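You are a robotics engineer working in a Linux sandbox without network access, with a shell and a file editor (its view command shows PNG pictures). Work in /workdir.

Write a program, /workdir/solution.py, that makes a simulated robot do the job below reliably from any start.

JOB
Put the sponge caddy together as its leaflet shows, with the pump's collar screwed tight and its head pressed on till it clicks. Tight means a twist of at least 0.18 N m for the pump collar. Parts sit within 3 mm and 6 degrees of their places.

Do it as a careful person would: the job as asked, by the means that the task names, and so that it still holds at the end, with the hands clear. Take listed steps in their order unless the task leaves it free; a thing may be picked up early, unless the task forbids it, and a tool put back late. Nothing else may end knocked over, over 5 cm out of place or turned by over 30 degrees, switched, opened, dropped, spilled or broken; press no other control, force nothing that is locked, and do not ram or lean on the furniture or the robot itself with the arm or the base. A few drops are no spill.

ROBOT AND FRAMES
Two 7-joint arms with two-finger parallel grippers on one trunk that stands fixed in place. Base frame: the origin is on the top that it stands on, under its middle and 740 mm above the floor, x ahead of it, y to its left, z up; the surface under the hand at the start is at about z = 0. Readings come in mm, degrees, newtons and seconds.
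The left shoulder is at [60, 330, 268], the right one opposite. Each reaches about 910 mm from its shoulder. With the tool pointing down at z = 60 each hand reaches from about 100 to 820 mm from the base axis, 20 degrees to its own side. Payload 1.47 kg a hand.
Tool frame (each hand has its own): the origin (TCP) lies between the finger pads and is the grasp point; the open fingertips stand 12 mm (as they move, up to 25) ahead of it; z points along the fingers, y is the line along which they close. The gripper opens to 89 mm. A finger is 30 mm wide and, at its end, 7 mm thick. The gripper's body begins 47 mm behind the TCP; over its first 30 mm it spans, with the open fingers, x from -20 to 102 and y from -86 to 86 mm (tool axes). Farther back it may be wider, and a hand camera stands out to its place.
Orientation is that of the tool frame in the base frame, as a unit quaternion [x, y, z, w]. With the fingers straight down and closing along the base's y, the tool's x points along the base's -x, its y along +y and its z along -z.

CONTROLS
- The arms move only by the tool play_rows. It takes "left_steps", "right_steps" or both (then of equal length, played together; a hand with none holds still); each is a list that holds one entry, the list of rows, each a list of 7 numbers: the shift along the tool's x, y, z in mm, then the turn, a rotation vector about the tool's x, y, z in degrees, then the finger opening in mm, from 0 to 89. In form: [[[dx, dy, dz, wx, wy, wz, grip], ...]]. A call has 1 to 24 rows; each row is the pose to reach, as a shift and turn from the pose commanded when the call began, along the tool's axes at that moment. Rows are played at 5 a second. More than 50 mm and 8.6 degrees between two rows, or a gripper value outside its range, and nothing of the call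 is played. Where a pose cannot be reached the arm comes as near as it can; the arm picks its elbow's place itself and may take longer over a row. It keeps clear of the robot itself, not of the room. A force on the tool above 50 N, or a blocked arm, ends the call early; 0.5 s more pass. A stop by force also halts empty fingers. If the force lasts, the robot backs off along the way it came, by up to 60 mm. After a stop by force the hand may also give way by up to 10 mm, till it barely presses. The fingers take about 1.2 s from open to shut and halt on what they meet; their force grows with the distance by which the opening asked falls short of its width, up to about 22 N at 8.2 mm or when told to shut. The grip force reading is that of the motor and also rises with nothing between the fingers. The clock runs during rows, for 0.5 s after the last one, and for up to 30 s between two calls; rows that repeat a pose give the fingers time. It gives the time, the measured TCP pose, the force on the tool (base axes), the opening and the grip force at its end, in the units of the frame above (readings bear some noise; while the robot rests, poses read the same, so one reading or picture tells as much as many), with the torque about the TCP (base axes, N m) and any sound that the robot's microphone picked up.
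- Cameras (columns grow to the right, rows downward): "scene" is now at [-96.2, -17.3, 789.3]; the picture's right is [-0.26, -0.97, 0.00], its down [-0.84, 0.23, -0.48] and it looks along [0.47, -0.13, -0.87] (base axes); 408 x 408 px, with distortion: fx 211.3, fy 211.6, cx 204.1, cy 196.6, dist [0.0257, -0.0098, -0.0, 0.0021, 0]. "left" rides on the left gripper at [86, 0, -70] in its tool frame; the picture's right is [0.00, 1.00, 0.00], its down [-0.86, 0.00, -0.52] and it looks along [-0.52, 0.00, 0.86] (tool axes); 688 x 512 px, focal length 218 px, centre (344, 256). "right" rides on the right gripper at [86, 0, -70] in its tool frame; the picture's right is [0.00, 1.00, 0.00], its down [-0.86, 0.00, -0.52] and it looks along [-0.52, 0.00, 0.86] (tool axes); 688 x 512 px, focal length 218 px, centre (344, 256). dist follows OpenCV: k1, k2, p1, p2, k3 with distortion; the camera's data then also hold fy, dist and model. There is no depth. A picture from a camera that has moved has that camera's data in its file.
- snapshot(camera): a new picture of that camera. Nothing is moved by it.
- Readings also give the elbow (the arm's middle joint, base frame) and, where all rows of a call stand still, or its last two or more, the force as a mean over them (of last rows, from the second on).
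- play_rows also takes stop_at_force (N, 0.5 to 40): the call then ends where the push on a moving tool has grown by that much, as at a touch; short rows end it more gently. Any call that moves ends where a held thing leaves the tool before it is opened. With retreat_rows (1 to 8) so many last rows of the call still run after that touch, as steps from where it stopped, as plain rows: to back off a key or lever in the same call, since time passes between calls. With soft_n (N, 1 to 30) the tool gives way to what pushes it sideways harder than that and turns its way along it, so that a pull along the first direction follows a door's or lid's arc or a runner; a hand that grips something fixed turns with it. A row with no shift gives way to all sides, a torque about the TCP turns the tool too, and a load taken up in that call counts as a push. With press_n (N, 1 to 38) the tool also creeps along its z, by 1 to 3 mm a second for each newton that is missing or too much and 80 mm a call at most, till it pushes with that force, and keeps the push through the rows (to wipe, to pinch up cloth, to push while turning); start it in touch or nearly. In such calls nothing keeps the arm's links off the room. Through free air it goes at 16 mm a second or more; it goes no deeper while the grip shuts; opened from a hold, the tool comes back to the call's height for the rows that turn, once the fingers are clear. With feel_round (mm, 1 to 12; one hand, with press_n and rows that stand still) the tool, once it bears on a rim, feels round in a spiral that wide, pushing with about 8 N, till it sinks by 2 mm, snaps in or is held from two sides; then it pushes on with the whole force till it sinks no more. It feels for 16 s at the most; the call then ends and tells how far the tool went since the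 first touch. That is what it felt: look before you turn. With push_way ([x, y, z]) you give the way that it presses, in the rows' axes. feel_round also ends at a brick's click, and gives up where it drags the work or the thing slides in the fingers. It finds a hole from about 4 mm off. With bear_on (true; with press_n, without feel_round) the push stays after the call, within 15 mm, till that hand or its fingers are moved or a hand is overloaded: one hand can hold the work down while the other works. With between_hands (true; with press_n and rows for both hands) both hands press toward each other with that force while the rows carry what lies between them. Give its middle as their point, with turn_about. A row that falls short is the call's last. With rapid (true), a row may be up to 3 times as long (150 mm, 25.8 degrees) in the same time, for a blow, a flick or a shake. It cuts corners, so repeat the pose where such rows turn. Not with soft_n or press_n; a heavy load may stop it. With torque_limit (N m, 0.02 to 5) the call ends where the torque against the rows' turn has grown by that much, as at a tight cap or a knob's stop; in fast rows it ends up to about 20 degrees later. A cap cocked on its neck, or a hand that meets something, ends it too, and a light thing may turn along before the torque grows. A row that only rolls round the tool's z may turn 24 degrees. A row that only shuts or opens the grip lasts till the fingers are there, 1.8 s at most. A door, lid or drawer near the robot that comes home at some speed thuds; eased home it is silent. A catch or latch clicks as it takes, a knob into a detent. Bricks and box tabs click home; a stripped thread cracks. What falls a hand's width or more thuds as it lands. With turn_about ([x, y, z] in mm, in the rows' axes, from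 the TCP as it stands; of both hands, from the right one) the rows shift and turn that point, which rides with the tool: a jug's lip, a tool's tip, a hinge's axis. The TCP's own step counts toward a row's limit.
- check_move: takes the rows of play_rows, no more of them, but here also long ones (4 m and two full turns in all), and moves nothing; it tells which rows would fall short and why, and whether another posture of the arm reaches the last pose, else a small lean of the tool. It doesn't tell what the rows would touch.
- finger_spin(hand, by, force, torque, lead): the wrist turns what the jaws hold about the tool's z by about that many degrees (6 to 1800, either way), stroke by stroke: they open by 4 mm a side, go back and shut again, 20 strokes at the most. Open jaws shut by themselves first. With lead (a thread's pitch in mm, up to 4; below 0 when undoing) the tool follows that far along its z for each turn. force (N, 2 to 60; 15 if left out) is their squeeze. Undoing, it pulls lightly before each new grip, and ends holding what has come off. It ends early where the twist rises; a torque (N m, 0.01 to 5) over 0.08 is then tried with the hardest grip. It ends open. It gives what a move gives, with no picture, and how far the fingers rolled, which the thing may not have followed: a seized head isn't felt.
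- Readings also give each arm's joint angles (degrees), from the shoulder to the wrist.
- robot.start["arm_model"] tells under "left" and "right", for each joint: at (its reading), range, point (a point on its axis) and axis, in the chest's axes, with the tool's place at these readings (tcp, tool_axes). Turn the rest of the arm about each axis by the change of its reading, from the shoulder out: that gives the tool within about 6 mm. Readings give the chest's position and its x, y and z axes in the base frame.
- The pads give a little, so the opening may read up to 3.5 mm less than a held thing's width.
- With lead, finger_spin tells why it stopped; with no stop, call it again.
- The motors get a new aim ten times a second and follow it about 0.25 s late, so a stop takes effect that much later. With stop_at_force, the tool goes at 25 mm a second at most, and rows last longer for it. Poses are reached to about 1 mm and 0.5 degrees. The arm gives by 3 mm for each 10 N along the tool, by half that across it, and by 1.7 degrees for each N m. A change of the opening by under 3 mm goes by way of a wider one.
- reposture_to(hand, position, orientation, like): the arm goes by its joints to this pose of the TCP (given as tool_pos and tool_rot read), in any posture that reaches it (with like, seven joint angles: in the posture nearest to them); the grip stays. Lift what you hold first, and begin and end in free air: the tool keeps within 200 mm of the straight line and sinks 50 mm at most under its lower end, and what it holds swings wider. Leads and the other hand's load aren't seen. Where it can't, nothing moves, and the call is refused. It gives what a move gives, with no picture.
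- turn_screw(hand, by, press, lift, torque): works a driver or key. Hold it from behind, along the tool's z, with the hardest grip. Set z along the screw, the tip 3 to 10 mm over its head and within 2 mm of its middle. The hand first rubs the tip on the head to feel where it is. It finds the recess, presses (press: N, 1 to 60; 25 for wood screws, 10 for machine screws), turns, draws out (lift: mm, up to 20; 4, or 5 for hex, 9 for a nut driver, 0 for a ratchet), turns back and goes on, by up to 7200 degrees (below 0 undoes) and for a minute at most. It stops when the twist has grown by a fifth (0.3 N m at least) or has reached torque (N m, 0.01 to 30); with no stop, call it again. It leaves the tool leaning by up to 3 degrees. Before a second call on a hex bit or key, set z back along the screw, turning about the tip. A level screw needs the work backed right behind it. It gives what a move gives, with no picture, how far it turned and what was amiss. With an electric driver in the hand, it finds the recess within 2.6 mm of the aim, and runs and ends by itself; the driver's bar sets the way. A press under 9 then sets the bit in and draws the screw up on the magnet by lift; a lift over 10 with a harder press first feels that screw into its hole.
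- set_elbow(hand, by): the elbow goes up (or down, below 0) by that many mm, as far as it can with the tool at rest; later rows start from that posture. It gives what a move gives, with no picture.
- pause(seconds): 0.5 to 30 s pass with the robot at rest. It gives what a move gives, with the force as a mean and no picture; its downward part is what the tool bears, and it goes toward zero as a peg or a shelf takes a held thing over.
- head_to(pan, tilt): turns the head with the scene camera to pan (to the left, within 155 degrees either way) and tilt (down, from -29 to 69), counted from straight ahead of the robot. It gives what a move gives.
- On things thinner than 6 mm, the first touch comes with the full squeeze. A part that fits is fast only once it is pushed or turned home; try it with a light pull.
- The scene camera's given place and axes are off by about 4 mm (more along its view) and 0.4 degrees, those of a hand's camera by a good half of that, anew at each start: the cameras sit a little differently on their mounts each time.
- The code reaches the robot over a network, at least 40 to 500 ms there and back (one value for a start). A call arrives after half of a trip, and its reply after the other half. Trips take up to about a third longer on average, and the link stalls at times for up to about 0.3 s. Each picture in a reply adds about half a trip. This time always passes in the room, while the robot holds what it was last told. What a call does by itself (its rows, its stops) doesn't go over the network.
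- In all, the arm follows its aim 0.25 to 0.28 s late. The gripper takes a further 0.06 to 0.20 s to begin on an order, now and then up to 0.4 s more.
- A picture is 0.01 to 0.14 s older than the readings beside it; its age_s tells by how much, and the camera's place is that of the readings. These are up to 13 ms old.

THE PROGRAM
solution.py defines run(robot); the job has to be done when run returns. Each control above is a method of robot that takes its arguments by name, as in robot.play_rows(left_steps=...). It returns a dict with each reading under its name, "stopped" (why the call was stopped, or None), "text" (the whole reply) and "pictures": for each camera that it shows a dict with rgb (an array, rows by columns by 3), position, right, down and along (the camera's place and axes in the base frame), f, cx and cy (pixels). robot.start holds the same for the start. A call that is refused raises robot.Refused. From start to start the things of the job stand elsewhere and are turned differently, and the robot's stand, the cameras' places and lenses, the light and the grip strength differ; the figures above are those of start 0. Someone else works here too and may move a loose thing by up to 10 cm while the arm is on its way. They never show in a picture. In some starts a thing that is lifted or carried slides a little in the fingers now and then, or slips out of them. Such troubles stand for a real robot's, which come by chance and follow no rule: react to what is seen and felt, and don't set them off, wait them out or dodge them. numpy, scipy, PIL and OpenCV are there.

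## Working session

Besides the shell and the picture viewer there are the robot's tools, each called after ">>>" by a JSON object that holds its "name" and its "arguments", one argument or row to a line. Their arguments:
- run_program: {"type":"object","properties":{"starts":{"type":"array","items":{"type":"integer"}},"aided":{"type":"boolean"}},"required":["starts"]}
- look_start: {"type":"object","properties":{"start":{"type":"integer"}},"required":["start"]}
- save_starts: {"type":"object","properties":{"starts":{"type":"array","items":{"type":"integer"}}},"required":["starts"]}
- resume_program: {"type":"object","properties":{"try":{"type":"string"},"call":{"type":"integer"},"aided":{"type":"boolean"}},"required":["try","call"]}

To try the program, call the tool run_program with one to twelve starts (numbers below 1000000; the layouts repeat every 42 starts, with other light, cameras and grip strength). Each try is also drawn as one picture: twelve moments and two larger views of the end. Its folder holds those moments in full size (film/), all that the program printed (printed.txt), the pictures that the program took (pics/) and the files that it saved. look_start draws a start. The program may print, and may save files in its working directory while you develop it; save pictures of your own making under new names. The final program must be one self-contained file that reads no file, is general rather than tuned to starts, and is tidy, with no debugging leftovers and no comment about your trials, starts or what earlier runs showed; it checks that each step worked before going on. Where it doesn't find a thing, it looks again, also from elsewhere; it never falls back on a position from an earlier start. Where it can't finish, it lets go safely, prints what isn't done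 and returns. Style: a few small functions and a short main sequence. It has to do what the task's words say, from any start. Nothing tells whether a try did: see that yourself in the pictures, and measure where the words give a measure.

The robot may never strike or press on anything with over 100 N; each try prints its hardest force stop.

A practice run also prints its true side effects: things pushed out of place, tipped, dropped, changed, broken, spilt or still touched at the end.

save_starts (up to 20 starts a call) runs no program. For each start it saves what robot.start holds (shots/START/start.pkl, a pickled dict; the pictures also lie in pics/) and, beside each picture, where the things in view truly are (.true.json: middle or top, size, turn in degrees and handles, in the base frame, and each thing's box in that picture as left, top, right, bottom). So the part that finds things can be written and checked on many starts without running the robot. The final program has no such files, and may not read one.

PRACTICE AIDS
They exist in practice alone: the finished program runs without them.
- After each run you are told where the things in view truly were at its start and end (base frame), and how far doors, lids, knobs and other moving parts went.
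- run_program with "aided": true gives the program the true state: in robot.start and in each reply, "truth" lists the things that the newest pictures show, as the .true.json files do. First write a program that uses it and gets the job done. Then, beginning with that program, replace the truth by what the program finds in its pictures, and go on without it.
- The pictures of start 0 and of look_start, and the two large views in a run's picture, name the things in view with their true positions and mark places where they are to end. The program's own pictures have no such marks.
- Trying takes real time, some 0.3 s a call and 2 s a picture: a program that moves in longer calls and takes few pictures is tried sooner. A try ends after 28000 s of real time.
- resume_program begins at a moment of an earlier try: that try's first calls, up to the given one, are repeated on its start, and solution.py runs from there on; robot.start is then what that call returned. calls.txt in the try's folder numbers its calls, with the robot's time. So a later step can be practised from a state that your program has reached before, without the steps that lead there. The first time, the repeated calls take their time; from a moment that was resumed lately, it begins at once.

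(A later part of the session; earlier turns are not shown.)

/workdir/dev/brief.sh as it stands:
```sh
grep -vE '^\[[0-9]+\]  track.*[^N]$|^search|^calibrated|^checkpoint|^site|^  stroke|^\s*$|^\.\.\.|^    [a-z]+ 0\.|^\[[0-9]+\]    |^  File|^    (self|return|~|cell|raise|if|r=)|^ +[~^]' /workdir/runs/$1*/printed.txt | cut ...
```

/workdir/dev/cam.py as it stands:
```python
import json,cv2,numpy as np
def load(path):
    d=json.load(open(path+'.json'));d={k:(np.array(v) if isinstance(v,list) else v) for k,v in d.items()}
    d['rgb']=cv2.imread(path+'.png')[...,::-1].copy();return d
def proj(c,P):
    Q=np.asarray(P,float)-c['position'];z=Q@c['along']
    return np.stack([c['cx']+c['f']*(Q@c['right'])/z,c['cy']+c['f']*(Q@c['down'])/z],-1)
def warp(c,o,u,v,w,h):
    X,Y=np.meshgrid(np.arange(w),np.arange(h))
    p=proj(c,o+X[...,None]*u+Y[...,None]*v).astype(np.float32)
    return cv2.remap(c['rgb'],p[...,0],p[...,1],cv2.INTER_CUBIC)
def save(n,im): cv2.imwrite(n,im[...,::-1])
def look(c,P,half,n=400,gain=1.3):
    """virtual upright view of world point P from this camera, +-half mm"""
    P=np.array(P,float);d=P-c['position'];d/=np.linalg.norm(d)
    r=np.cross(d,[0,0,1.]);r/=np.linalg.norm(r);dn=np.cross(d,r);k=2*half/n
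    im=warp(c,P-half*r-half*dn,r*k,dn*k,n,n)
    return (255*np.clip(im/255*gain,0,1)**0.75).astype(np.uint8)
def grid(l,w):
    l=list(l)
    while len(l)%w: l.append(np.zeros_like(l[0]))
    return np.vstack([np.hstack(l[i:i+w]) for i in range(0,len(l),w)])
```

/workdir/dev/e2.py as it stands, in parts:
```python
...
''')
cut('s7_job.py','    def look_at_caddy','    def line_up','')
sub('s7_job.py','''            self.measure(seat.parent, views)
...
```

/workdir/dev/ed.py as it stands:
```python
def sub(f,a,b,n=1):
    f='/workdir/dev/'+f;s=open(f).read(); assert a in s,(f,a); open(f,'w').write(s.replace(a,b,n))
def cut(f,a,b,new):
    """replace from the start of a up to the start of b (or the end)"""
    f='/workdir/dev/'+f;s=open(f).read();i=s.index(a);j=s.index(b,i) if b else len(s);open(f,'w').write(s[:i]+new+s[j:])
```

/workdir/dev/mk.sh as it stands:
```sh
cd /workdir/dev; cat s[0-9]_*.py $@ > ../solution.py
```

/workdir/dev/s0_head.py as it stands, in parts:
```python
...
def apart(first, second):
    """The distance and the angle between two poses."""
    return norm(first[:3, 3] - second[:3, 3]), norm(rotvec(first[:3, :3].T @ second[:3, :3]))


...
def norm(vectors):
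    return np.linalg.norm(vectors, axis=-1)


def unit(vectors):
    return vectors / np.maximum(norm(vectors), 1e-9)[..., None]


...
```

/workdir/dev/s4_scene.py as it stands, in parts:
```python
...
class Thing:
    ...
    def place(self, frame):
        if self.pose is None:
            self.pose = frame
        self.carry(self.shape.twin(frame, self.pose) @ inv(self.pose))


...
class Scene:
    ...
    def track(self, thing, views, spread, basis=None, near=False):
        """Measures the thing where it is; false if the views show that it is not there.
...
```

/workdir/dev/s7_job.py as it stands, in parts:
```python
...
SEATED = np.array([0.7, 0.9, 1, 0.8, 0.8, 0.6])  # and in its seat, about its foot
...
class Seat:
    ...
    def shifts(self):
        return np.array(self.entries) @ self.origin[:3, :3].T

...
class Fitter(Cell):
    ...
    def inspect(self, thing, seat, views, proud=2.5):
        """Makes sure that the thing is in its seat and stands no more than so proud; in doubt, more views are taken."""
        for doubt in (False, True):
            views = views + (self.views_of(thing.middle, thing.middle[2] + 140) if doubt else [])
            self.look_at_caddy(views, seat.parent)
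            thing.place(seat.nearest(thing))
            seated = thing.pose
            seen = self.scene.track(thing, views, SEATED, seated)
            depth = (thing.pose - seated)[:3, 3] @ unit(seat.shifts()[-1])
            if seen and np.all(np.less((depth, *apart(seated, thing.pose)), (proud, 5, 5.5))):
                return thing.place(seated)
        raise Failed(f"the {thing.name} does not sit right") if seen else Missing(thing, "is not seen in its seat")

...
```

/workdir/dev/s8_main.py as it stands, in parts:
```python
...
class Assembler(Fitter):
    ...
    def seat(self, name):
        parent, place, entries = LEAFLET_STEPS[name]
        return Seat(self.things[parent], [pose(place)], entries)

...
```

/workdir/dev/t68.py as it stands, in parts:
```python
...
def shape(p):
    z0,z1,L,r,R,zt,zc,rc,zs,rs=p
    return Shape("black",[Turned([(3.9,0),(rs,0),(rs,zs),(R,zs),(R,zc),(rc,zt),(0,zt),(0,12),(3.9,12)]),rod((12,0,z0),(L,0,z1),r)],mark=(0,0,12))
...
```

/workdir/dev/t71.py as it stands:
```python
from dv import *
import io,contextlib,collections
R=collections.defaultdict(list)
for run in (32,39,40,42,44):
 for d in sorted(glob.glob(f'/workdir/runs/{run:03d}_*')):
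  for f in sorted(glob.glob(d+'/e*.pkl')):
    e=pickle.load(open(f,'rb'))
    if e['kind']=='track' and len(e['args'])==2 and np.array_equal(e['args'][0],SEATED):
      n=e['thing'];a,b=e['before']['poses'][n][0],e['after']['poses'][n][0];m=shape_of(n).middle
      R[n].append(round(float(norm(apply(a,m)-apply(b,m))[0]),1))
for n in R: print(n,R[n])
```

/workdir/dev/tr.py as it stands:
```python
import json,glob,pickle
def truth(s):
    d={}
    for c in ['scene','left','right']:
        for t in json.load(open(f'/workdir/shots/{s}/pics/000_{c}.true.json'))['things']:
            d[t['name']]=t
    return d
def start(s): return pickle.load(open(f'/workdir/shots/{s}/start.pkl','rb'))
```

```bash
cd /workdir/dev; sed -i "s/    e=pickle.load(open(f,'rb'))/    if not os.path.getsize(f): continue\n    e=pickle.load(open(f,'rb'))/" t71.py; python3 t71.py
```

```text
pan [0.9, 1.1, 0.4, 0.7, 0.9, 1.0, 0.9, 1.1, 1.3, 0.8, 1.1, 1.0, 1.1, 1.1, 0.9, 0.9]
grid [8.2, 1.1, 1.0, 1.5, 0.8, 1.1, 1.3, 0.2, 1.3, 1.1, 0.6, 0.7, 1.1, 0.8, 0.2, 0.5]
divider [0.5, 0.9, 0.4, 0.5, 0.6, 0.5, 0.1, 0.7, 0.5, 0.3, 0.7, 1.1, 0.2]
flask [0.8, 0.4, 0.6, 0.5, 0.5, 1.0, 0.7, 0.6, 0.5, 0.3, 0.7, 0.6, 0.6]
pump [0.6, 0.7, 0.6, 0.6, 0.5, 0.2, 0.6, 0.7, 0.3, 0.6, 0.2, 0.7, 0.6]
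collar [0.5, 1.2, 0.8, 0.5, 1.0, 0.2, 0.9, 0.3, 0.7, 0.5, 0.5, 0.3, 0.6, 0.2, 0.6, 0.4, 0.5, 1.0, 0.6, 1.8, 0.7, 0.5, 0.5, 0.4, 0.8, 0.4]
pot [0.8, 0.2, 0.1, 0.3, 0.4, 0.3, 0.7, 0.5, 0.4, 0.5, 0.5, 0.6, 0.3]
brush [0.5, 0.5, 0.9, 0.6, 1.0, 0.6, 0.5, 0.4, 0.9, 0.8, 0.7, 0.5, 1.0]
rail [0.5, 0.7, 1.0, 2.3, 3.9, 3.9, 2.2, 3.5, 0.6, 1.8, 0.8, 0.6, 0.6, 4.4, 5.4, 0.9, 2.4, 0.1, 0.8, 0.8, 0.1, 0.8, 2.1, 0.4]
```

```bash
cd /workdir/runs; ls 043_start128/pics | wc -l; ls 043_start128/pics | head -80 | tr '\n' ' '; echo; ls 042_start128/pics | wc -l; grep checkpoint 042_start128/printed.txt | head -4; awk '$1>=125 && $1<=150' 042_start128/trace.txt | cut -c1-210; diff <(sed -n 120,150p 042_start128/calls.txt) <(sed -n 120,150p 043_start128/calls.txt) | head -20
```

```text
12
410_right.json 410_right.png 415_right.json 415_right.png 423_right.json 423_right.png 425_right.json 425_right.png 430_right.json 430_right.png 432_right.json 432_right.png 
172
checkpoint 1 call 57
checkpoint 2 call 97
checkpoint 3 call 139
checkpoint 4 call 157
125 r play {'stop_at_force': 5} 10 [0.1, -0.2, 35.2, -0.1, 0.1, -0.1, 26.0] -> [393.8, -498.8, 32.0] F [0.1, -0.3, -0.2] T [0.05, -0.03, 0.0] w 26.4 q [-23, 6, -4, 149, 1, 26, -118] 
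126 r play  1 [-0.0, -0.0, 0.0, -0.0, -0.0, 0.0, 0.0] -> [393.8, -498.8, 31.9] F [0.2, 0.8, -0.2] T [0.0, 0.01, -0.02] w 13.7 q [-23, 6, -4, 149, 1, 26, -118] 
127 r play  1 [-0.2, 0.3, -14.8, -0.0, 0.1, 0.1, 0.0] -> [394.1, -498.6, 47.6] F [-0.1, -0.2, 0.8] T [-0.02, -0.02, -0.01] w 13.7 q [-23, 3, -4, 149, 1, 29, -117] 
128 r repo  1 [] -> [318.5, -323.6, 108.5] F [-0.7, -0.9, -0.3] T [0.01, 0.04, 0.01] w 13.7 q [8, -33, -8, 168, -6, 45, -65] 
129 r play  3 [-0.0, 0.4, 0.4, -0.0, -0.1, 0.1, 0.0] -> [319.3, -323.9, 107.5] F [-0.1, 0.0, -0.9] T [0.03, 0.02, 0.01] w 13.7 q [8, -33, -8, 168, -6, 45, -65] 
131 r play {'stop_at_force': 5} 8 [-0.4, -0.6, 20.3, -0.0, -0.1, 0.1, 0.0] -> [318.3, -323.5, 87.1] F [-0.5, -0.2, -0.1] T [-0.02, 0.01, 0.0] w 13.7 q [8, -29, -8, 170, -6, 39, -65] 
133 r play {'stop_at_force': 5} 13 [-0.2, 0.0, 46.2, 0.1, 0.1, 0.1, 0.0] -> [318.2, -324.4, 41.1] F [-0.4, -0.5, 0.1] T [-0.02, 0.0, 0.02] w 13.7 q [9, -17, -9, 172, -6, 26, -65] 
135 r play  3 [0.3, -0.2, -0.1, 0.2, -0.2, -0.1, 0.0] -> [318.4, -324.4, 41.1] F [-0.9, 0.6, -0.6] T [-0.03, 0.01, 0.0] w 13.7 q [9, -17, -10, 171, -6, 26, -66] 
136 r play {'stop_at_force': 4} 24 [94.2, -0.2, 1.3, -0.1, -0.0, 0.1, 0.0] -> [349.0, -238.9, 40.1] F [0.2, -0.7, -0.9] T [-0.01, 0.0, 0.0] w 13.7 q [18, -8, -1, 163, 1, 25, -53] {'stopped': "stopped in row 24 
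137 r play  1 [0.0, 0.0, 0.0, 0.0, -0.0, -0.0, 26.0] -> [348.9, -239.0, 40.1] F [-0.3, 0.9, -0.4] T [0.0, 0.01, 0.04] w 26.1 q [18, -8, -1, 163, 1, 25, -53] 
138 r play  7 [-0.1, -0.0, -70.0, 0.0, -0.0, -0.0, 26.0] -> [348.7, -239.5, 111.3] F [0.2, 0.4, -0.2] T [-0.01, 0.0, -0.02] w 26.1 q [18, -22, -1, 160, 0, 42, -53] 
140 r play  1 [0.0, -0.0, 0.0, 0.0, -0.0, -0.0, 24.0] -> [348.7, -239.5, 111.1] F [-0.2, 0.5, 0.3] T [-0.05, -0.01, 0.0] w 23.8 q [18, -22, -1, 160, 0, 42, -53] 
141 r repo  1 [] -> [374.5, -600.6, 101.9] F [-0.4, -0.4, -0.1] T [-0.02, 0.04, 0.0] w 23.8 q [-33, 1, -8, 139, 0, 40, -76] 
142 r play  3 [-0.7, 0.1, -0.4, 0.1, 0.1, -0.0, 24.0] -> [373.3, -602.0, 103.0] F [-0.8, -0.1, -0.1] T [0.01, 0.0, -0.01] w 23.8 q [-33, 1, -8, 139, 0, 40, -76] 
144 r play  3 [0.1, 0.3, 35.2, 0.0, 0.0, -0.0, 24.0] -> [372.8, -602.1, 67.3] F [-0.6, 0.0, 0.1] T [0.02, 0.04, -0.02] w 23.8 q [-33, 6, -8, 140, 1, 34, -77] 
145 r play {'stop_at_force': 5} 10 [0.4, 0.1, 35.0, 0.0, 0.0, -0.0, 24.0] -> [373.5, -600.8, 32.2] F [-0.6, 0.2, 0.7] T [0.01, -0.03, -0.01] w 23.8 q [-40, 11, -1, 141, 1, 28, -76] 
146 r play  1 [0.0, 0.0, 0.0, 0.0, 0.0, -0.0, 0.0] -> [373.5, -600.8, 32.2] F [0.9, 0.3, 0.6] T [-0.01, -0.01, 0.0] w 12.0 q [-40, 11, -1, 141, 1, 28, -76] 
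147 r play  5 [-0.0, -0.4, -75.0, -0.0, -0.0, 0.1, 0.0] -> [373.6, -601.0, 107.5] F [-0.1, 0.3, -0.3] T [-0.04, 0.0, 0.0] w 12.0 q [-39, 0, -2, 138, 0, 41, -76] 
148 r repo  1 [] -> [372.2, -170.6, 109.9] F [0.8, 0.1, -0.6] T [-0.02, 0.02, 0.04] w 12.0 q [28, -12, -1, 151, 1, 40, -44] 
149 r play  3 [-0.0, 0.6, -0.1, -0.2, -0.2, 0.1, 0.0] -> [373.4, -171.1, 109.6] F [0.5, 0.2, -0.6] T [-0.01, -0.01, -0.04] w 12.0 q [27, -12, 0, 151, 0, 41, -43] 
1,31c1,31
< 120 237.0 s snapshot
< 121 241.9 s reposture_to
< 122 243.1 s play_rows
< 123 243.1 s snapshot
< 124 244.5 s play_rows
< 125 247.2 s play_rows
< 126 248.6 s play_rows
< 127 249.6 s play_rows
< 128 251.4 s reposture_to
< 129 252.6 s play_rows
< 130 252.7 s snapshot
< 131 255.1 s play_rows
< 132 255.1 s snapshot
< 133 258.4 s play_rows
< 134 258.5 s snapshot
< 135 259.9 s play_rows
< 136 265.4 s play_rows
< 137 266.6 s play_rows
< 138 268.6 s play_rows
```

```bash
cd /workdir/runs; sed -n 120,140p 043_start128/calls.txt | tr '\n' ';'; echo; sed -n 120,140p 042_start128/calls.txt | tr '\n' ';'; cd ../dev; python3 - <<'EOF'
from dv import *
ims=[]
for r in ('042','043'):
    row=[]
    for f in sorted(glob.glob(f'/workdir/runs/{r}_start128/film/*.png'))[6:12]:
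        im=cv2.imread(f);h=im.shape[0];c=im[int(h*.40):int(h*.64),int(h*.32):int(h*.56)];c=cv2.resize(c,(260,260),interpolation=cv2.INTER_CUBIC);c=np.clip(c*1.8,0,255).astype(np.uint8)
        cv2.putText(c,f.split('/')[-1],(3,14),0,.5,(0,255,255),1);row.append(c)
    ims.append(np.hstack(row))
cv2.imwrite('a.png',np.vstack(ims))
EOF
```

```text
120 236.8 s snapshot;121 241.7 s reposture_to;122 242.9 s play_rows;123 243.0 s snapshot;124 244.3 s play_rows;125 246.9 s play_rows;126 248.2 s play_rows;127 249.4 s play_rows;128 251.2 s reposture_to;129 252.4 s play_rows;130 252.4 s snapshot;131 254.8 s play_rows;132 254.9 s snapshot;133 258.2 s play_rows;134 258.3 s snapshot;135 259.6 s play_rows;136 263.5 s play_rows;137 264.7 s play_rows;138 266.7 s play_rows;139 266.8 s snapshot;140 268.5 s play_rows;
120 237.0 s snapshot;121 241.9 s reposture_to;122 243.1 s play_rows;123 243.1 s snapshot;124 244.5 s play_rows;125 247.2 s play_rows;126 248.6 s play_rows;127 249.6 s play_rows;128 251.4 s reposture_to;129 252.6 s play_rows;130 252.7 s snapshot;131 255.1 s play_rows;132 255.1 s snapshot;133 258.4 s play_rows;134 258.5 s snapshot;135 259.9 s play_rows;136 265.4 s play_rows;137 266.6 s play_rows;138 268.6 s play_rows;139 268.6 s snapshot;140 270.4 s play_rows;
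```

View /workdir/dev/a.png

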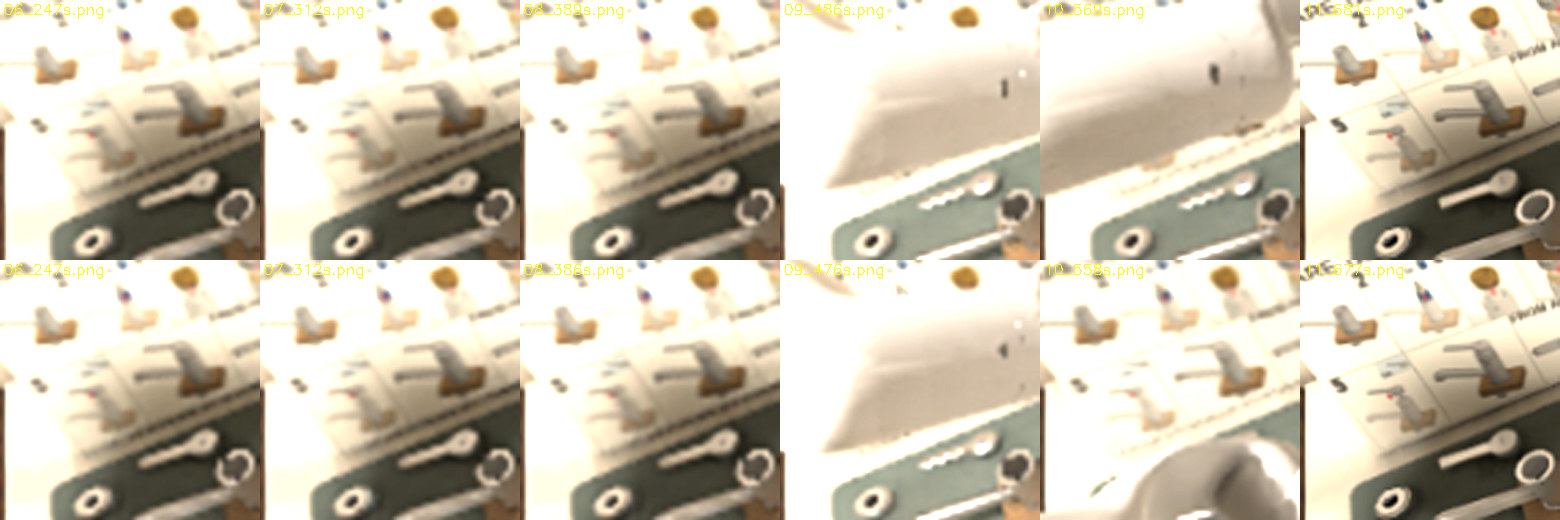

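```bash
cd /workdir/dev; python3 - <<'EOF'
from ed import *
sub('s7_job.py','''            seated = thing.pose
            seen = self.scene.track(thing, views, SEATED, seated)
            depth = (thing.pose - seated)[:3, 3] @ unit(seat.shifts()[-1])
            if seen and np.all(np.less((depth, *apart(seated, thing.pose)), (proud, 5, 5.5))):
                return thing.place(seated)
''','''            seated, middle = thing.pose, thing.middle
            seen = self.scene.track(thing, views, SEATED, seated)
            depth = (thing.pose - seated)[:3, 3] @ unit(seat.shifts()[-1])
            errors = depth, norm(thing.middle - middle), apart(seated, thing.pose)[1]
            if seen and np.all(np.less(errors, (proud, min(2.2 + 0.4 * self.setbacks, 4), 5.5))):
                return thing.place(seated)
''')
EOF
bash mk.sh rec.py
```

```text
(no output)
```

>>> {"name": "run_program", "arguments": {
  "starts": [129,130,131,132]
}}

```text
start 129: the program ran to its end; ended at 1609 s after 673 calls; force stops 0; side effects: none; picture: runs/045_start129/film.png
truly, at the start (base frame, mm): caddy base middle [212.0, -226.0, 27.0], turned 179.0 degrees; drip pan middle [243.0, -369.0, 11.0], turned 160.0 degrees; drain grid middle [415.0, -433.0, 16.0], turned -85.0 degrees; sponge divider middle [416.0, -342.0, 30.0], turned -98.0 degrees; soap flask middle [271.0, -21.0, 56.0], turned 177.0 degrees; pump unit middle [485.0, 67.0, 76.0], turned -126.0 degrees; brush pot middle [266.0, -129.0, 24.0], turned 89.0 degrees; knob brush middle [97.0, 45.0, 40.0], turned 86.0 degrees; rail bow middle [406.0, -162.0, 75.0], turned -78.0 degrees; pump collar middle [75.0, -114.0, 10.0], turned -137.0 degrees; pump head middle [232.0, 100.0, 11.0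], turned -149.0 degrees; leaflet middle [581.0, -214.0, 133.0], turned -89.0 degrees; turned pump stand middle [485.0, 67.0, 50.0], turned -126.0 degrees; slotted block middle [416.0, -342.0, 11.0], turned -98.0 degrees; long drilled block middle [407.0, -162.0, 17.0], turned -78.0 degrees
truly, at the end (base frame, mm): caddy base middle [292.0, 76.0, 27.0], turned 159.0 degrees; drain grid middle [292.0, 76.0, 42.0], turned -21.0 degrees; sponge divider middle [271.0, 85.0, 55.0], turned -21.0 degrees; soap flask middle [367.0, 48.0, 64.0], turned 169.0 degrees; pump unit middle [367.0, 48.0, 96.0], turned -112.0 degrees; brush pot middle [266.0, -129.0, 24.0], turned 89.0 degrees; knob brush middle [97.0, 45.0, 40.0], turned 86.0 degrees; rail bow middle [406.0, -162.0, 75.0], turned -78.0 degrees; pump collar middle [367.0, 48.0, 116.0], turned 36.0 degrees; pump head middle [343.0, -282.0, 11.0], turned 131.0 degrees
wing(posture)
    ~~~~~~~~~^^^^^^^^^
  File "solution.py", line 910, in swing
    if np.abs(rest).max() < 2 or self.reposture(posture):
                                 ~~~~~~~~~~~~~~^^^^^^^^^
  File "solution.py", line 897, in reposture
    self.call("reposture_to", hand=self.name, position=goal[:3, 3].tolist(), like=posture.tolist(),
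    ~~~~~~~~~^^^^^^^^^^^^^^^^^^^^^^^^^^^^^^^^^^^^^^^^^^^^^^^^^^^^^^^^^^^^^^^^^^^^^^^^^^^^^^^^^^^^^^
              orientation=Rotation.from_matrix(goal[:3, :3]).as_quat().tolist())
              ^^^^^^^^^^^^^^^^^^^^^^^^^^^^^^^^^^^^^^^^^^^^^^^^^^^^^^^^^^^^^^^^^^
  File "solution.py", line 2298, in _cl2
    try: return _call2(self,control,**k)
                ~~~~~~^^^^^^^^^^^^^^^^^^
  File "solution.py", line 2292, in _cl
    try: return _call(self,control,**k)
                ~~~~~^^^^^^^^^^^^^^^^^^
  File "solution.py", line 851, in call
    raise Missing(dropped, "slipped out of the fingers")
<run_path>.Missing: the head slipped out of the fingers



............................................................................................................................................................................................................................................................................................................................................................................................................................................................................................................................................................................................................................................................................................................................................................................................................................................................................................................................................................................................................................................................................................................................................................................................................................................................................................................................................................................................................................................................................................................................................................

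start 130: the program ran to its end; ended at 691 s after 377 calls; force stops 0; side effects: none; picture: runs/045_start130/film.png
truly, at the start (base frame, mm): caddy base middle [400.0, -172.0, 27.0], turned 95.0 degrees; drip pan middle [200.0, -278.0, 11.0], turned 176.0 degrees; drain grid middle [329.0, -387.0, 16.0], turned -15.0 degrees; sponge divider middle [450.0, -404.0, 30.0], turned -94.0 degrees; soap flask middle [181.0, -167.0, 56.0], turned -19.0 degrees; pump unit middle [539.0, -3.0, 76.0], turned -87.0 degrees; brush pot middle [127.0, -4.0, 24.0], turned -120.0 degrees; knob brush middle [321.0, 0.0, 40.0], turned 164.0 degrees; rail bow middle [524.0, -227.0, 75.0], turned -96.0 degrees; pump collar middle [668.0, 52.0, 10.0], turned -86.0 degrees; pump head middle [141.0, -88.0, 11.0], turned -29.0 degrees; slotted block middle [450.0, -404.0, 11.0], turned -94.0 degrees; turned pump stand middle [539.0, -3.0, 50.0], turned -87.0 degrees; long drilled block middle [525.0, -227.0, 17.0], turned -96.0 degrees; scrap tray middle [305.0, 200.0, 11.0], turned 0.0 degrees
truly, at the end (base frame, mm): caddy base middle [353.0, -153.0, 27.0], turned 139.0 degrees; drip pan middle [367.0, -136.0, 19.0], turned 139.0 degrees; drain grid middle [353.0, -152.0, 42.0], turned -41.0 degrees; sponge divider middle [337.0, -138.0, 55.0], turned -41.0 degrees; soap flask middle [415.0, -204.0, 64.0], turned -17.0 degrees; pump unit middle [415.0, -204.0, 96.0], turned -95.0 degrees; brush pot middle [293.0, -99.0, 32.0], turned -43.0 degrees; knob brush middle [294.0, -98.0, 52.0], turned 156.0 degrees; rail bow middle [328.0, -183.0, 79.0], turned -41.0 degrees; pump collar middle [415.0, -204.0, 116.0], turned 150.0 degrees; pump head middle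 [405.0, -196.0, 160.0], turned 140.0 degrees
.  0. -0.] 
[111]  track pot worth 0.53 [0.59] score 0.55 [-0.   0.2 -0. ] [-0. -0.  0.] 
[112]  track brush worth 0.50 [0.59] score 0.56 [-0.3  0.  -0.3] [ 0.  -0.4  0. ] 
===== fit the rail
checkpoint 13 call 357
plan rail  right grip 0.0 cost 0.8 (29, [9, 30, 0, 89, 7, 90, 103], 0) (30, [35, 0, 0, 130, -7, 80, 78], 0)
[113]  track rail worth 0.73 [0.64] score 0.62 [ 0.  -0.7  0. ] [-0.1  0.1 -0.1] 
gripped rail 13.7 [-0.9 -0.2 -0.1]
[114]  track base worth 0.52 [0.72] score 0.72 [ 0.3  0.2 -0. ] [-0.  -0.   0.1] 
[115]  track rail worth 0.69 [0.61] score 0.49 [ 0.2 -0.1  0. ] [0.2 0.1 0.1] 
[116]  track base worth 0.50 [0.71] score 0.56 [0.  0.2 0. ] [-0.  -0.   0.1] 
[117]  track rail worth 0.69 [0.64] score 0.47 [-0.2  0.  -0.1] [0.1 0.  0. ] 
insert rail [0.5 0.2 0.4] [-0.4 -0.8  0.9] True 
[118]  track base worth 0.48 [0.74] score 0.74 [-0.3 -0.   0. ] [-0. -0. -0.] 
[119]  track rail worth 0.73 [0.58] score 0.57 [-0.3 -0.2  0.1] [ 0.1  0.  -0.1] 
The caddy is put together.



...........................................................................................................................................................................................................................................................................................................................................................................................................................................................................................................................................................................................................................................................................................................................................................................................................................................................................................................................................................................................................................................................................................................................................................................................................................................................................................................................................................................................................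.................................................................................................................................................

start 131: the program ran to its end; ended at 977 s after 490 calls; force stops 0; side effects: none; picture: runs/045_start131/film.png
truly, at the start (base frame, mm): caddy base middle [311.0, -283.0, 27.0], turned -95.0 degrees; drip pan middle [51.0, -525.0, 11.0], turned 79.0 degrees; drain grid middle [246.0, -534.0, 16.0], turned 30.0 degrees; sponge divider middle [399.0, -509.0, 30.0], turned -111.0 degrees; soap flask middle [180.0, -295.0, 56.0], turned 79.0 degrees; pump unit middle [342.0, -112.0, 76.0], turned -87.0 degrees; brush pot middle [116.0, -49.0, 24.0], turned -65.0 degrees; knob brush middle [361.0, 22.0, 40.0], turned -92.0 degrees; rail bow middle [427.0, -314.0, 75.0], turned -92.0 degrees; pump collar middle [198.0, -209.0, 10.0], turned 1.0 degrees; pump head middle [115.0, -187.0, 11.0], turned 114.0 degrees; slotted block middle [399.0, -509.0, 11.0], turned -111.0 degrees; long drilled block middle [428.0, -314.0, 17.0], turned -92.0 degrees; leaflet middle [578.0, -263.0, 133.0], turned -90.0 degrees; turned pump stand middle [342.0, -112.0, 50.0], turned -87.0 degrees; scrap tray middle [205.0, 100.0, 11.0], turned 0.0 degrees
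truly, at the end (base frame, mm): caddy base middle [166.0, -98.0, 27.0], turned 120.0 degrees; drip pan middle [186.0, -87.0, 19.0], turned 120.0 degrees; drain grid middle [167.0, -99.0, 42.0], turned -60.0 degrees; sponge divider middle [156.0, -78.0, 55.0], turned -60.0 degrees; soap flask middle [207.0, -167.0, 64.0], turned 100.0 degrees; pump unit middle [207.0, -167.0, 96.0], turned -80.0 degrees; brush pot middle [126.0, -27.0, 32.0], turned -147.0 degrees; knob brush middle [126.0, -27.0, 52.0], turned -71.0 degrees; rail bow middle [132.0, -118.0, 79.0], turned -60.0 degrees; pump collar middle [207.0, -167.0, 116.0], turned -74.0 degrees; pump head middle [201.0, -156.0, 161.0], turned 120.0 degrees
 -0.] 
[126]  track pot worth 0.50 [0.56] score 0.56 [ 0.2 -0.1  0. ] [ 0.  0. -0.] 
[127]  track brush worth 0.55 [0.63] score 0.63 [-0.2 -0.3 -0. ] [-0.2 -0.2  0. ] 
===== fit the rail
checkpoint 13 call 466
plan rail  right grip 0.0 cost 0.9 (29, [1, 11, 0, 116, 2, 82, 93], 0) (30, [57, -19, 0, 149, 13, 78, 111], 0)
[128]  track rail worth 0.77 [0.63] score 0.60 [-0.  -0.3  0. ] [-0.1  0.  -0.1] 
gripped rail 13.3 [-0.7 -1.  -0.1]
[129]  track base worth 0.53 [0.66] score 0.57 [0.  0.6 0. ] [-0.   0.  -0.1] 
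[130]  track rail worth 0.66 [0.62] score 0.46 [ 0.2 -0.1 -0.2] [ 0.1  0.3 -0.1] 
[131]  track base worth 0.50 [0.65] score 0.37 [-0.1  0.1  0. ] [-0.  0. -0.] 
[132]  track rail worth 0.64 [0.61] score 0.48 [-0.3  0.2 -0.2] [ 0.1 -0.2  0.1] 
insert rail [1.3 0.7 1. ] [0.3 0.1 0.9] True 
[133]  track base worth 0.47 [0.7] score 0.61 [-0.   0.2  0. ] [-0.   0.   0.1] 
[134]  track rail worth 0.73 [0.67] score 0.57 [-0.1 -0.   0.2] [ 0.4 -0.1  0. ] 
The caddy is put together.



............................................................................................................................................................................................................................................................................................................................................................................................................................................................................................................................................................................................................................................................................................................................................................................................................................................................................................................................................................................................................................................................................................................................................................................................................................................................................................................................................................................................................................................................................................................................................................

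start 132: the program ran to its end; ended at 697 s after 353 calls; force stops 0; side effects: none; picture: runs/045_start132/film.png
truly, at the start (base frame, mm): caddy base middle [417.0, -239.0, 27.0], turned -93.0 degrees; drip pan middle [199.0, -248.0, 11.0], turned -145.0 degrees; drain grid middle [284.0, -391.0, 16.0], turned -63.0 degrees; sponge divider middle [468.0, -480.0, 30.0], turned -63.0 degrees; soap flask middle [453.0, 4.0, 56.0], turned 87.0 degrees; pump unit middle [553.0, -13.0, 76.0], turned -90.0 degrees; brush pot middle [363.0, 9.0, 24.0], turned 174.0 degrees; knob brush middle [284.0, -66.0, 40.0], turned -100.0 degrees; rail bow middle [522.0, -261.0, 75.0], turned -90.0 degrees; pump collar middle [279.0, 50.0, 10.0], turned -40.0 degrees; pump head middle [135.0, -130.0, 11.0], turned -150.0 degrees; turned pump stand middle [553.0, -13.0, 50.0], turned -90.0 degrees; slotted block middle [468.0, -480.0, 11.0], turned -63.0 degrees; long drilled block middle [523.0, -261.0, 17.0], turned -90.0 degrees; leaflet middle [684.0, -302.0, 133.0], turned -91.0 degrees; scrap tray middle [305.0, 150.0, 11.0], turned 0.0 degrees
truly, at the end (base frame, mm): caddy base middle [418.0, -239.0, 27.0], turned -94.0 degrees; drip pan middle [395.0, -237.0, 19.0], turned -93.0 degrees; drain grid middle [416.0, -239.0, 42.0], turned 86.0 degrees; sponge divider middle [416.0, -261.0, 55.0], turned 86.0 degrees; soap flask middle [422.0, -158.0, 64.0], turned 74.0 degrees; pump unit middle [421.0, -158.0, 96.0], turned -95.0 degrees; brush pot middle [411.0, -320.0, 32.0], turned 12.0 degrees; knob brush middle [411.0, -321.0, 52.0], turned -29.0 degrees; rail bow middle [458.0, -241.0, 79.0], turned -94.0 degrees; pump collar middle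 [422.0, -158.0, 116.0], turned -85.0 degrees; pump head middle [420.0, -172.0, 160.0], turned -95.0 degrees
 track pot worth 0.55 [0.66] score 0.61 [-0.3  0.1 -0. ] [-0.  0.  0.] 
[106]  track brush worth 0.53 [0.56 0.3 ] score 0.60 [0.3 0.5 0.1] [-0.3  0.4  0. ] 
===== fit the rail
checkpoint 13 call 333
plan rail  right grip 0.0 cost 0.7 (29, [7, 29, 0, 90, 3, 90, 96], 0) (30, [9, 18, 0, 106, 6, 86, 100], 0)
[107]  track rail worth 0.77 [0.59] score 0.61 [ 0.1  0.2 -0. ] [-0.1 -0.  -0.1] 
gripped rail 13.9 [0.2 0.3 0.3]
[108]  track base worth 0.55 [0.57 0.45] score 0.74 [ 0.1  0.2 -0. ] [-0. -0.  0.] 
[109]  track rail worth 0.67 [0.56 0.47] score 0.48 [0.3 0.  0.4] [0.3 0.1 0.2] 
[110]  track base worth 0.48 [0.58] score 0.68 [ 0.   0.2 -0. ] [-0. -0. -0.] 
[111]  track rail worth 0.67 [0.59] score 0.50 [-0.4  0.1  0.1] [ 0.1 -0.1  0. ] 
insert rail [ 1.6 -0.3  0.1] [-0.4 -0.3  1.1] True 
[112]  track base worth 0.64 [0.58 0.43] score 0.65 [-0.  -0.1  0. ] [-0.  0. -0.] 
[113]  track rail worth 0.77 [0.54 0.39] score 0.54 [-0.3 -0.3 -0. ] [ 0.5  0.  -0.3] 
The caddy is put together.



............................................................................................................................................................................................................................................................................................................................................................................................................................................................................................................................................................................................................................................................................................................................................................................................................................................................................................................................................................................................................................................................................................................................................................................................................................................................................................................................................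................................................................................................................................................................................................................
```

```bash
cd /workdir; bash dev/brief.sh 045_start129 | grep -v "^\[.*search" | cut -c1-170 | head -150; grep -l 'hardest press' runs/045_*/trace.txt; ls -l --time-style=full-iso runs/045_*/film.png
```

```text
set aside grid
plan grid table right grip 2.6 cost 6.4 (0, [65, 22, -70, 149, 43, 30, -138], 0) (0, [66, -7, 0, 168, 0, 19, -24], 0)
gripped grid 0.2 [-0.9  0.  18. ]
the fingers did not get hold of the grid; trying again
set aside grid
plan grid table right grip 2.6 cost 9.4 (0, [65, 21, -70, 149, 43, 30, -137], 0) (0, [75, -7, 0, 168, 0, 19, -135], 0)
set aside head
plan head table left grip 0.0 cost 1.4 (0, [51, -7, 0, 166, 0, 21, -97], 0) (0, [74, 17, 0, 134, 0, 29, -106], 0)
gripped head 26.8 [ 0.1 -0.6  0.1]
the head slipped out of the fingers; trying again
set aside head
plan head table right grip 5.3 cost 7.5 (30, [66, 26, 0, 120, -48, 42, -55], 0) (30, [69, 17, 0, 132, 5, 61, 5], 0)
gripped head 26.6 [0.3 0.  0. ]
the head is not lined up as planned; trying again
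the head is not lined up as planned; trying again
insert head [-0.5 -0.4  0.4] [-0.4 -0.1  1. ] True 
plan base table left grip 0.0 cost 2.2 (0, [73, 26, 0, 113, 0, 41, 73], 0) (0, [41, -6, 0, 158, 0, 28, 20], 0)
gripped base 14.1 [-0.3  0.4  1.1]
insert base [-1.4  0.4  1.1] [ 0.5 -0.1 -7.3] True 
===== fit the pan
plan pan  left grip 0.0 cost 1.9 (0, [73, 57, 0, 65, 0, 59, -37], 0) (0, [36, -4, 0, 160, -1, 24, -74], 0)
gripped pan 14.1 [-1.   0.7  0.5]
insert pan [-0.7 -0.8 -0.1] [-0.7 -0.6 -0.6] True 
===== fit the grid
plan grid table right grip 3.1 cost 4.8 (15, [-9, 3, 0, 156, -41, 22, -67], 0) (15, [-4, -5, 0, 162, 11, 36, 16], 0)
gripped grid 70.2 [-2.1  0.9  3.1]
insert grid [ 0.4  0.6 -0.2] [ 0.  -0.5  0.3] True 
plan grid  left grip 0.0 cost 1.1 (0, [71, 55, 0, 66, 0, 59, -48], 0) (0, [48, -4, 0, 155, -1, 30, 117], 0)
gripped grid 12.0 [-0.4 -0.5  0.2]
insert grid [ 0.1 -0.1 28.8] [-0.1  0.3  0.3] True 
insert grid [-0.2 -0.3 29.1] [ 0.6 -0.1 -0.1] True 
insert grid [-0.1 -0.  28.9] [0.9 0.7 0.4] True 
insert grid [-0.4  0.4 28.8] [0.5 1.4 0.3] True 
insert grid [-0.5 -1.5 28.8] [-1.   0.5  1.1] True 
insert grid [ 0.5  1.2 27.6] [ 0.   0.4 -0.2] True 
insert grid [-0.5 -2.  29.1] [-0.6 -0.4  1.6] True 
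felt [0.8 1.1 1.3] [0.8 1.  0.2]  stopped in r
insert grid [ 0.3 -0.4  1.2] [-0.5  0.8  0.6] True 
===== fit the divider
plan divider  right grip 0.6 cost 1.3 (1, [-2, -3, 0, 151, -1, 32, 7], 0) (0, [63, 11, 0, 129, 0, 40, -6], 0)
gripped divider 4.1 [0.5 0.4 0. ]
the divider slipped out of the fingers; trying again
plan divider  right grip 0.6 cost 1.4 (5, [-4, -4, 0, 153, 10, 31, -4], 0) (0, [63, 11, 0, 129, 0, 40, -6], 0)
gripped divider 4.0 [ 0.8 -0.3 -0.1]
insert divider [0.4 1.1 1.8] [-0.2  0.8  0.5] True 
===== fit the flask
plan flask  right grip 0.0 cost 0.4 (0, [56, -3, 0, 148, 0, 36, -6], 0) (0, [51, 14, 0, 124, 0, 42, -3], 0)
gripped flask 51.3 [-0.4 -0.1 -0.1]
insert flask [ 0.1  0.4 24.5] [-0.5 -0.5 -0.2] True 
felt [-0.7  1.3  0.6] [ 0.4 -2.5  7.7]  None
insert flask [ 0.4 -0.3  0.7] [ 0.1 -0.1  3. ] True 
===== fit the pump
plan pump  right grip 0.0 cost 0.3 (1, [43, 27, 0, 98, -1, 55, 4], 0) (0, [51, 8, 0, 121, 0, 51, -3], 0)
gripped pump 15.9 [ 0.4  0.5 -0.2]
insert pump [ 0.4 -0.3 -0.1] [-1.1  0.4  1.5] True 
===== fit the collar
plan collar  right grip 1.1 cost 2.3 (15, [80, -13, 0, 168, 12, 39, -161], 0) (15, [51, 0, 0, 137, 2, 27, -5], 0)
gripped collar 35.0 [-0.1  0.2  0.6]
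[103]  track pump worth 0.38 [0.47] score 0.24 [-0.1 -0.1  0. ] [ 0. -0. -0.] UNSEEN
insert collar [0.4 0.2 1.2] [-0.5 -0.5  0.2] True 
===== tighten the collar
screw left [ 26.   1.   0. 155. 106.  44.  28.] [ 51.  10.   0. 121.   0.  49. 116.] 0
===== fit the head
set aside head
plan head table left grip 5.8 cost 6.9 (15, [75, 12, 0, 138, -5, 45, -11], 0) (15, [66, 38, 0, 103, 14, 26, 144], 0)
gripped head 26.9 [1.  0.3 0.5]
insert head [ 1.4 -0.8  0.3] [1.  0.3 0.7] True 
the head could not be taken to its seat from where it lay; trying again
set aside head
plan head table left grip 5.8 cost 7.0 (15, [68, 54, 0, 67, -6, 73, -20], 0) (15, [79, 16, 0, 131, 7, 47, 14], 0)
gripped head 26.6 [0.3 1.2 1.1]
insert head [-0.8  0.3  0.3] [ 1.5 -0.6  0.4] True 
the head could not be taken to its seat from where it lay; trying again
set aside head
plan head table left grip 6.3 cost 7.4 (0, [71, 6, 0, 150, 0, 24, 41], 0) (0, [66, 44, 0, 88, 0, 48, 6], 0)
gripped head 26.2 [-0.6 -0.4 -0.7]
insert head [1.5 0.2 0.5] [ 0.   1.2 -0.5] True 
the head could not be taken to its seat from where it lay; trying again
set aside head
plan head table left grip 5.8 cost 7.5 (15, [65, 39, 0, 98, 21, 35, -72], 0) (15, [64, 10, 0, 151, -14, 4, 18], 0)
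gripped head 27.1 [-0.5 -0.2  0. ]
insert head [ 0.9 -0.9  0.6] [-0.8  0.3  0.1] True 
the head could not be taken to its seat from where it lay; trying again
set aside head
plan head table left grip 5.8 cost 7.5 (15, [100, 22, -35, 128, 18, 51, -9], 0) (15, [65, 55, 0, 65, 1, 75, 5], 0)
gripped head 26.7 [ 0.7  0.2 -0.1]
insert head [ 0.3 -1.   0.1] [0.2 0.1 1.3] True 
the head could not be taken to its seat from where it lay; trying again
set aside head
plan head table left grip 5.8 cost 7.3 (15, [68, 48, 0, 78, 10, 66, 33], 0) (15, [69, 18, 0, 129, -7, 47, -16], 0)
gripped head 27.0 [ 0.2 -0.3  0.9]
insert head [ 0.5 -0.2  0.3] [ 0.3  0.3 -0.3] True 
the head could not be taken to its seat from where it lay; trying again
set aside head
plan head table left grip 5.8 cost 7.7 (15, [70, 13, 0, 140, 32, 29, 71], 0) (15, [67, 19, 0, 128, -8, 48, -17], 0)
gripped head 23.2 [0.6 0.6 1.9]
insert head [ 1.3 -0.3  0.5] [0.3 0.5 0.6] True 
the head could not be taken to its seat from where it lay; trying again
set aside head
plan head table left grip 6.3 cost 7.9 (0, [66, 11, 0, 143, 0, 26, 65], 0) (0, [78, 20, 0, 129, 0, 31, 138], 0)
gripped head 26.8 [ 0.5 -0.1 -0.1]
insert head [-0.2 -0.3  0.2] [-0.3 -1.   0.8] True 
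the head could not be taken to its seat from where it lay; trying again
set aside head
plan head table left grip 5.8 cost 7.5 (15, [35, 20, 35, 132, -3, 43, 41], 0) (15, [67, 18, 0, 129, -8, 47, -17], 0)
gripped head 26.7 [ 0.5 -0.1  0.3]
insert head [-1.1 -0.2  0.4] [0.1 0.4 0.9] True 
the head could not be taken to its seat from where it lay; trying again
set aside head
plan head table right grip 5.3 cost 8.1 (30, [3, 0, 0, 157, 39, 45, -150], 0) (30, [45, 7, 0, 148, 45, 43, -143], 0)
   refused [ -9. -21.  -0.  84.  -0. 117.   0.] [  -1.  -12.   -4.  152.   27.   60. -143.] it found no way there; nothing moved
[154]  track head worth 1.00 [0.28 0.28 0.27] score 0.34 [-0.5  0.2  0. ] [-0.   0.   0.1] UNSEEN
the head is no longer where it was; trying again
set aside head
plan head table left grip 5.8 cost 8.0 (15, [68, 54, 0, 67, -7, 73, 158], 0) (15, [64, 25, 0, 118, -8, 51, 160], 0)
gripped head 27.0 [ 0.7 -0.4  0.3]
insert head [-0.4 -1.2  1.3] [-0.4  0.6  1.1] True 
the head could not be taken to its seat from where it lay; trying again
set aside head
plan head table left grip 5.8 cost 7.4 (15, [68, 10, 0, 146, 39, 19, -89], 0) (15, [66, 38, 0, 104, -4, 24, 9], 0)
gripped head 27.0 [-0.2 -0.2 -0.3]
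insert head [ 0.5 -0.2  0.6] [-0.2  0.   0.3] True 
the head could not be taken to its seat from where it lay; trying again
set aside head
plan head table left grip 5.8 cost 8.8 (15, [46, 61, 35, 64, -29, 79, 18], 0) (15, [69, 18, 0, 129, -7, 47, -16], 0)
gripped head 26.8 [ 0.4 -0.7 -0.7]
Stopped: the head slipped out of the fingers. Not done: fit the head, aim the spout, fit the pot, fit the brush, fit the rail.
Traceback (most recent call last):
<run_path>.Missing: the head slipped out of the fingers
-rw-r--r-- 1 agent agent 1120039 1970-01-01 00:00:00.000000000 +0000 runs/045_start129/film.png
-rw-r--r-- 1 agent agent 1132093 1970-01-01 00:00:00.000000000 +0000 runs/045_start130/film.png
-rw-r--r-- 1 agent agent 1183476 1970-01-01 00:00:00.000000000 +0000 runs/045_start131/film.png
-rw-r--r-- 1 agent agent 1136079 1970-01-01 00:00:00.000000000 +0000 runs/045_start132/film.png
```

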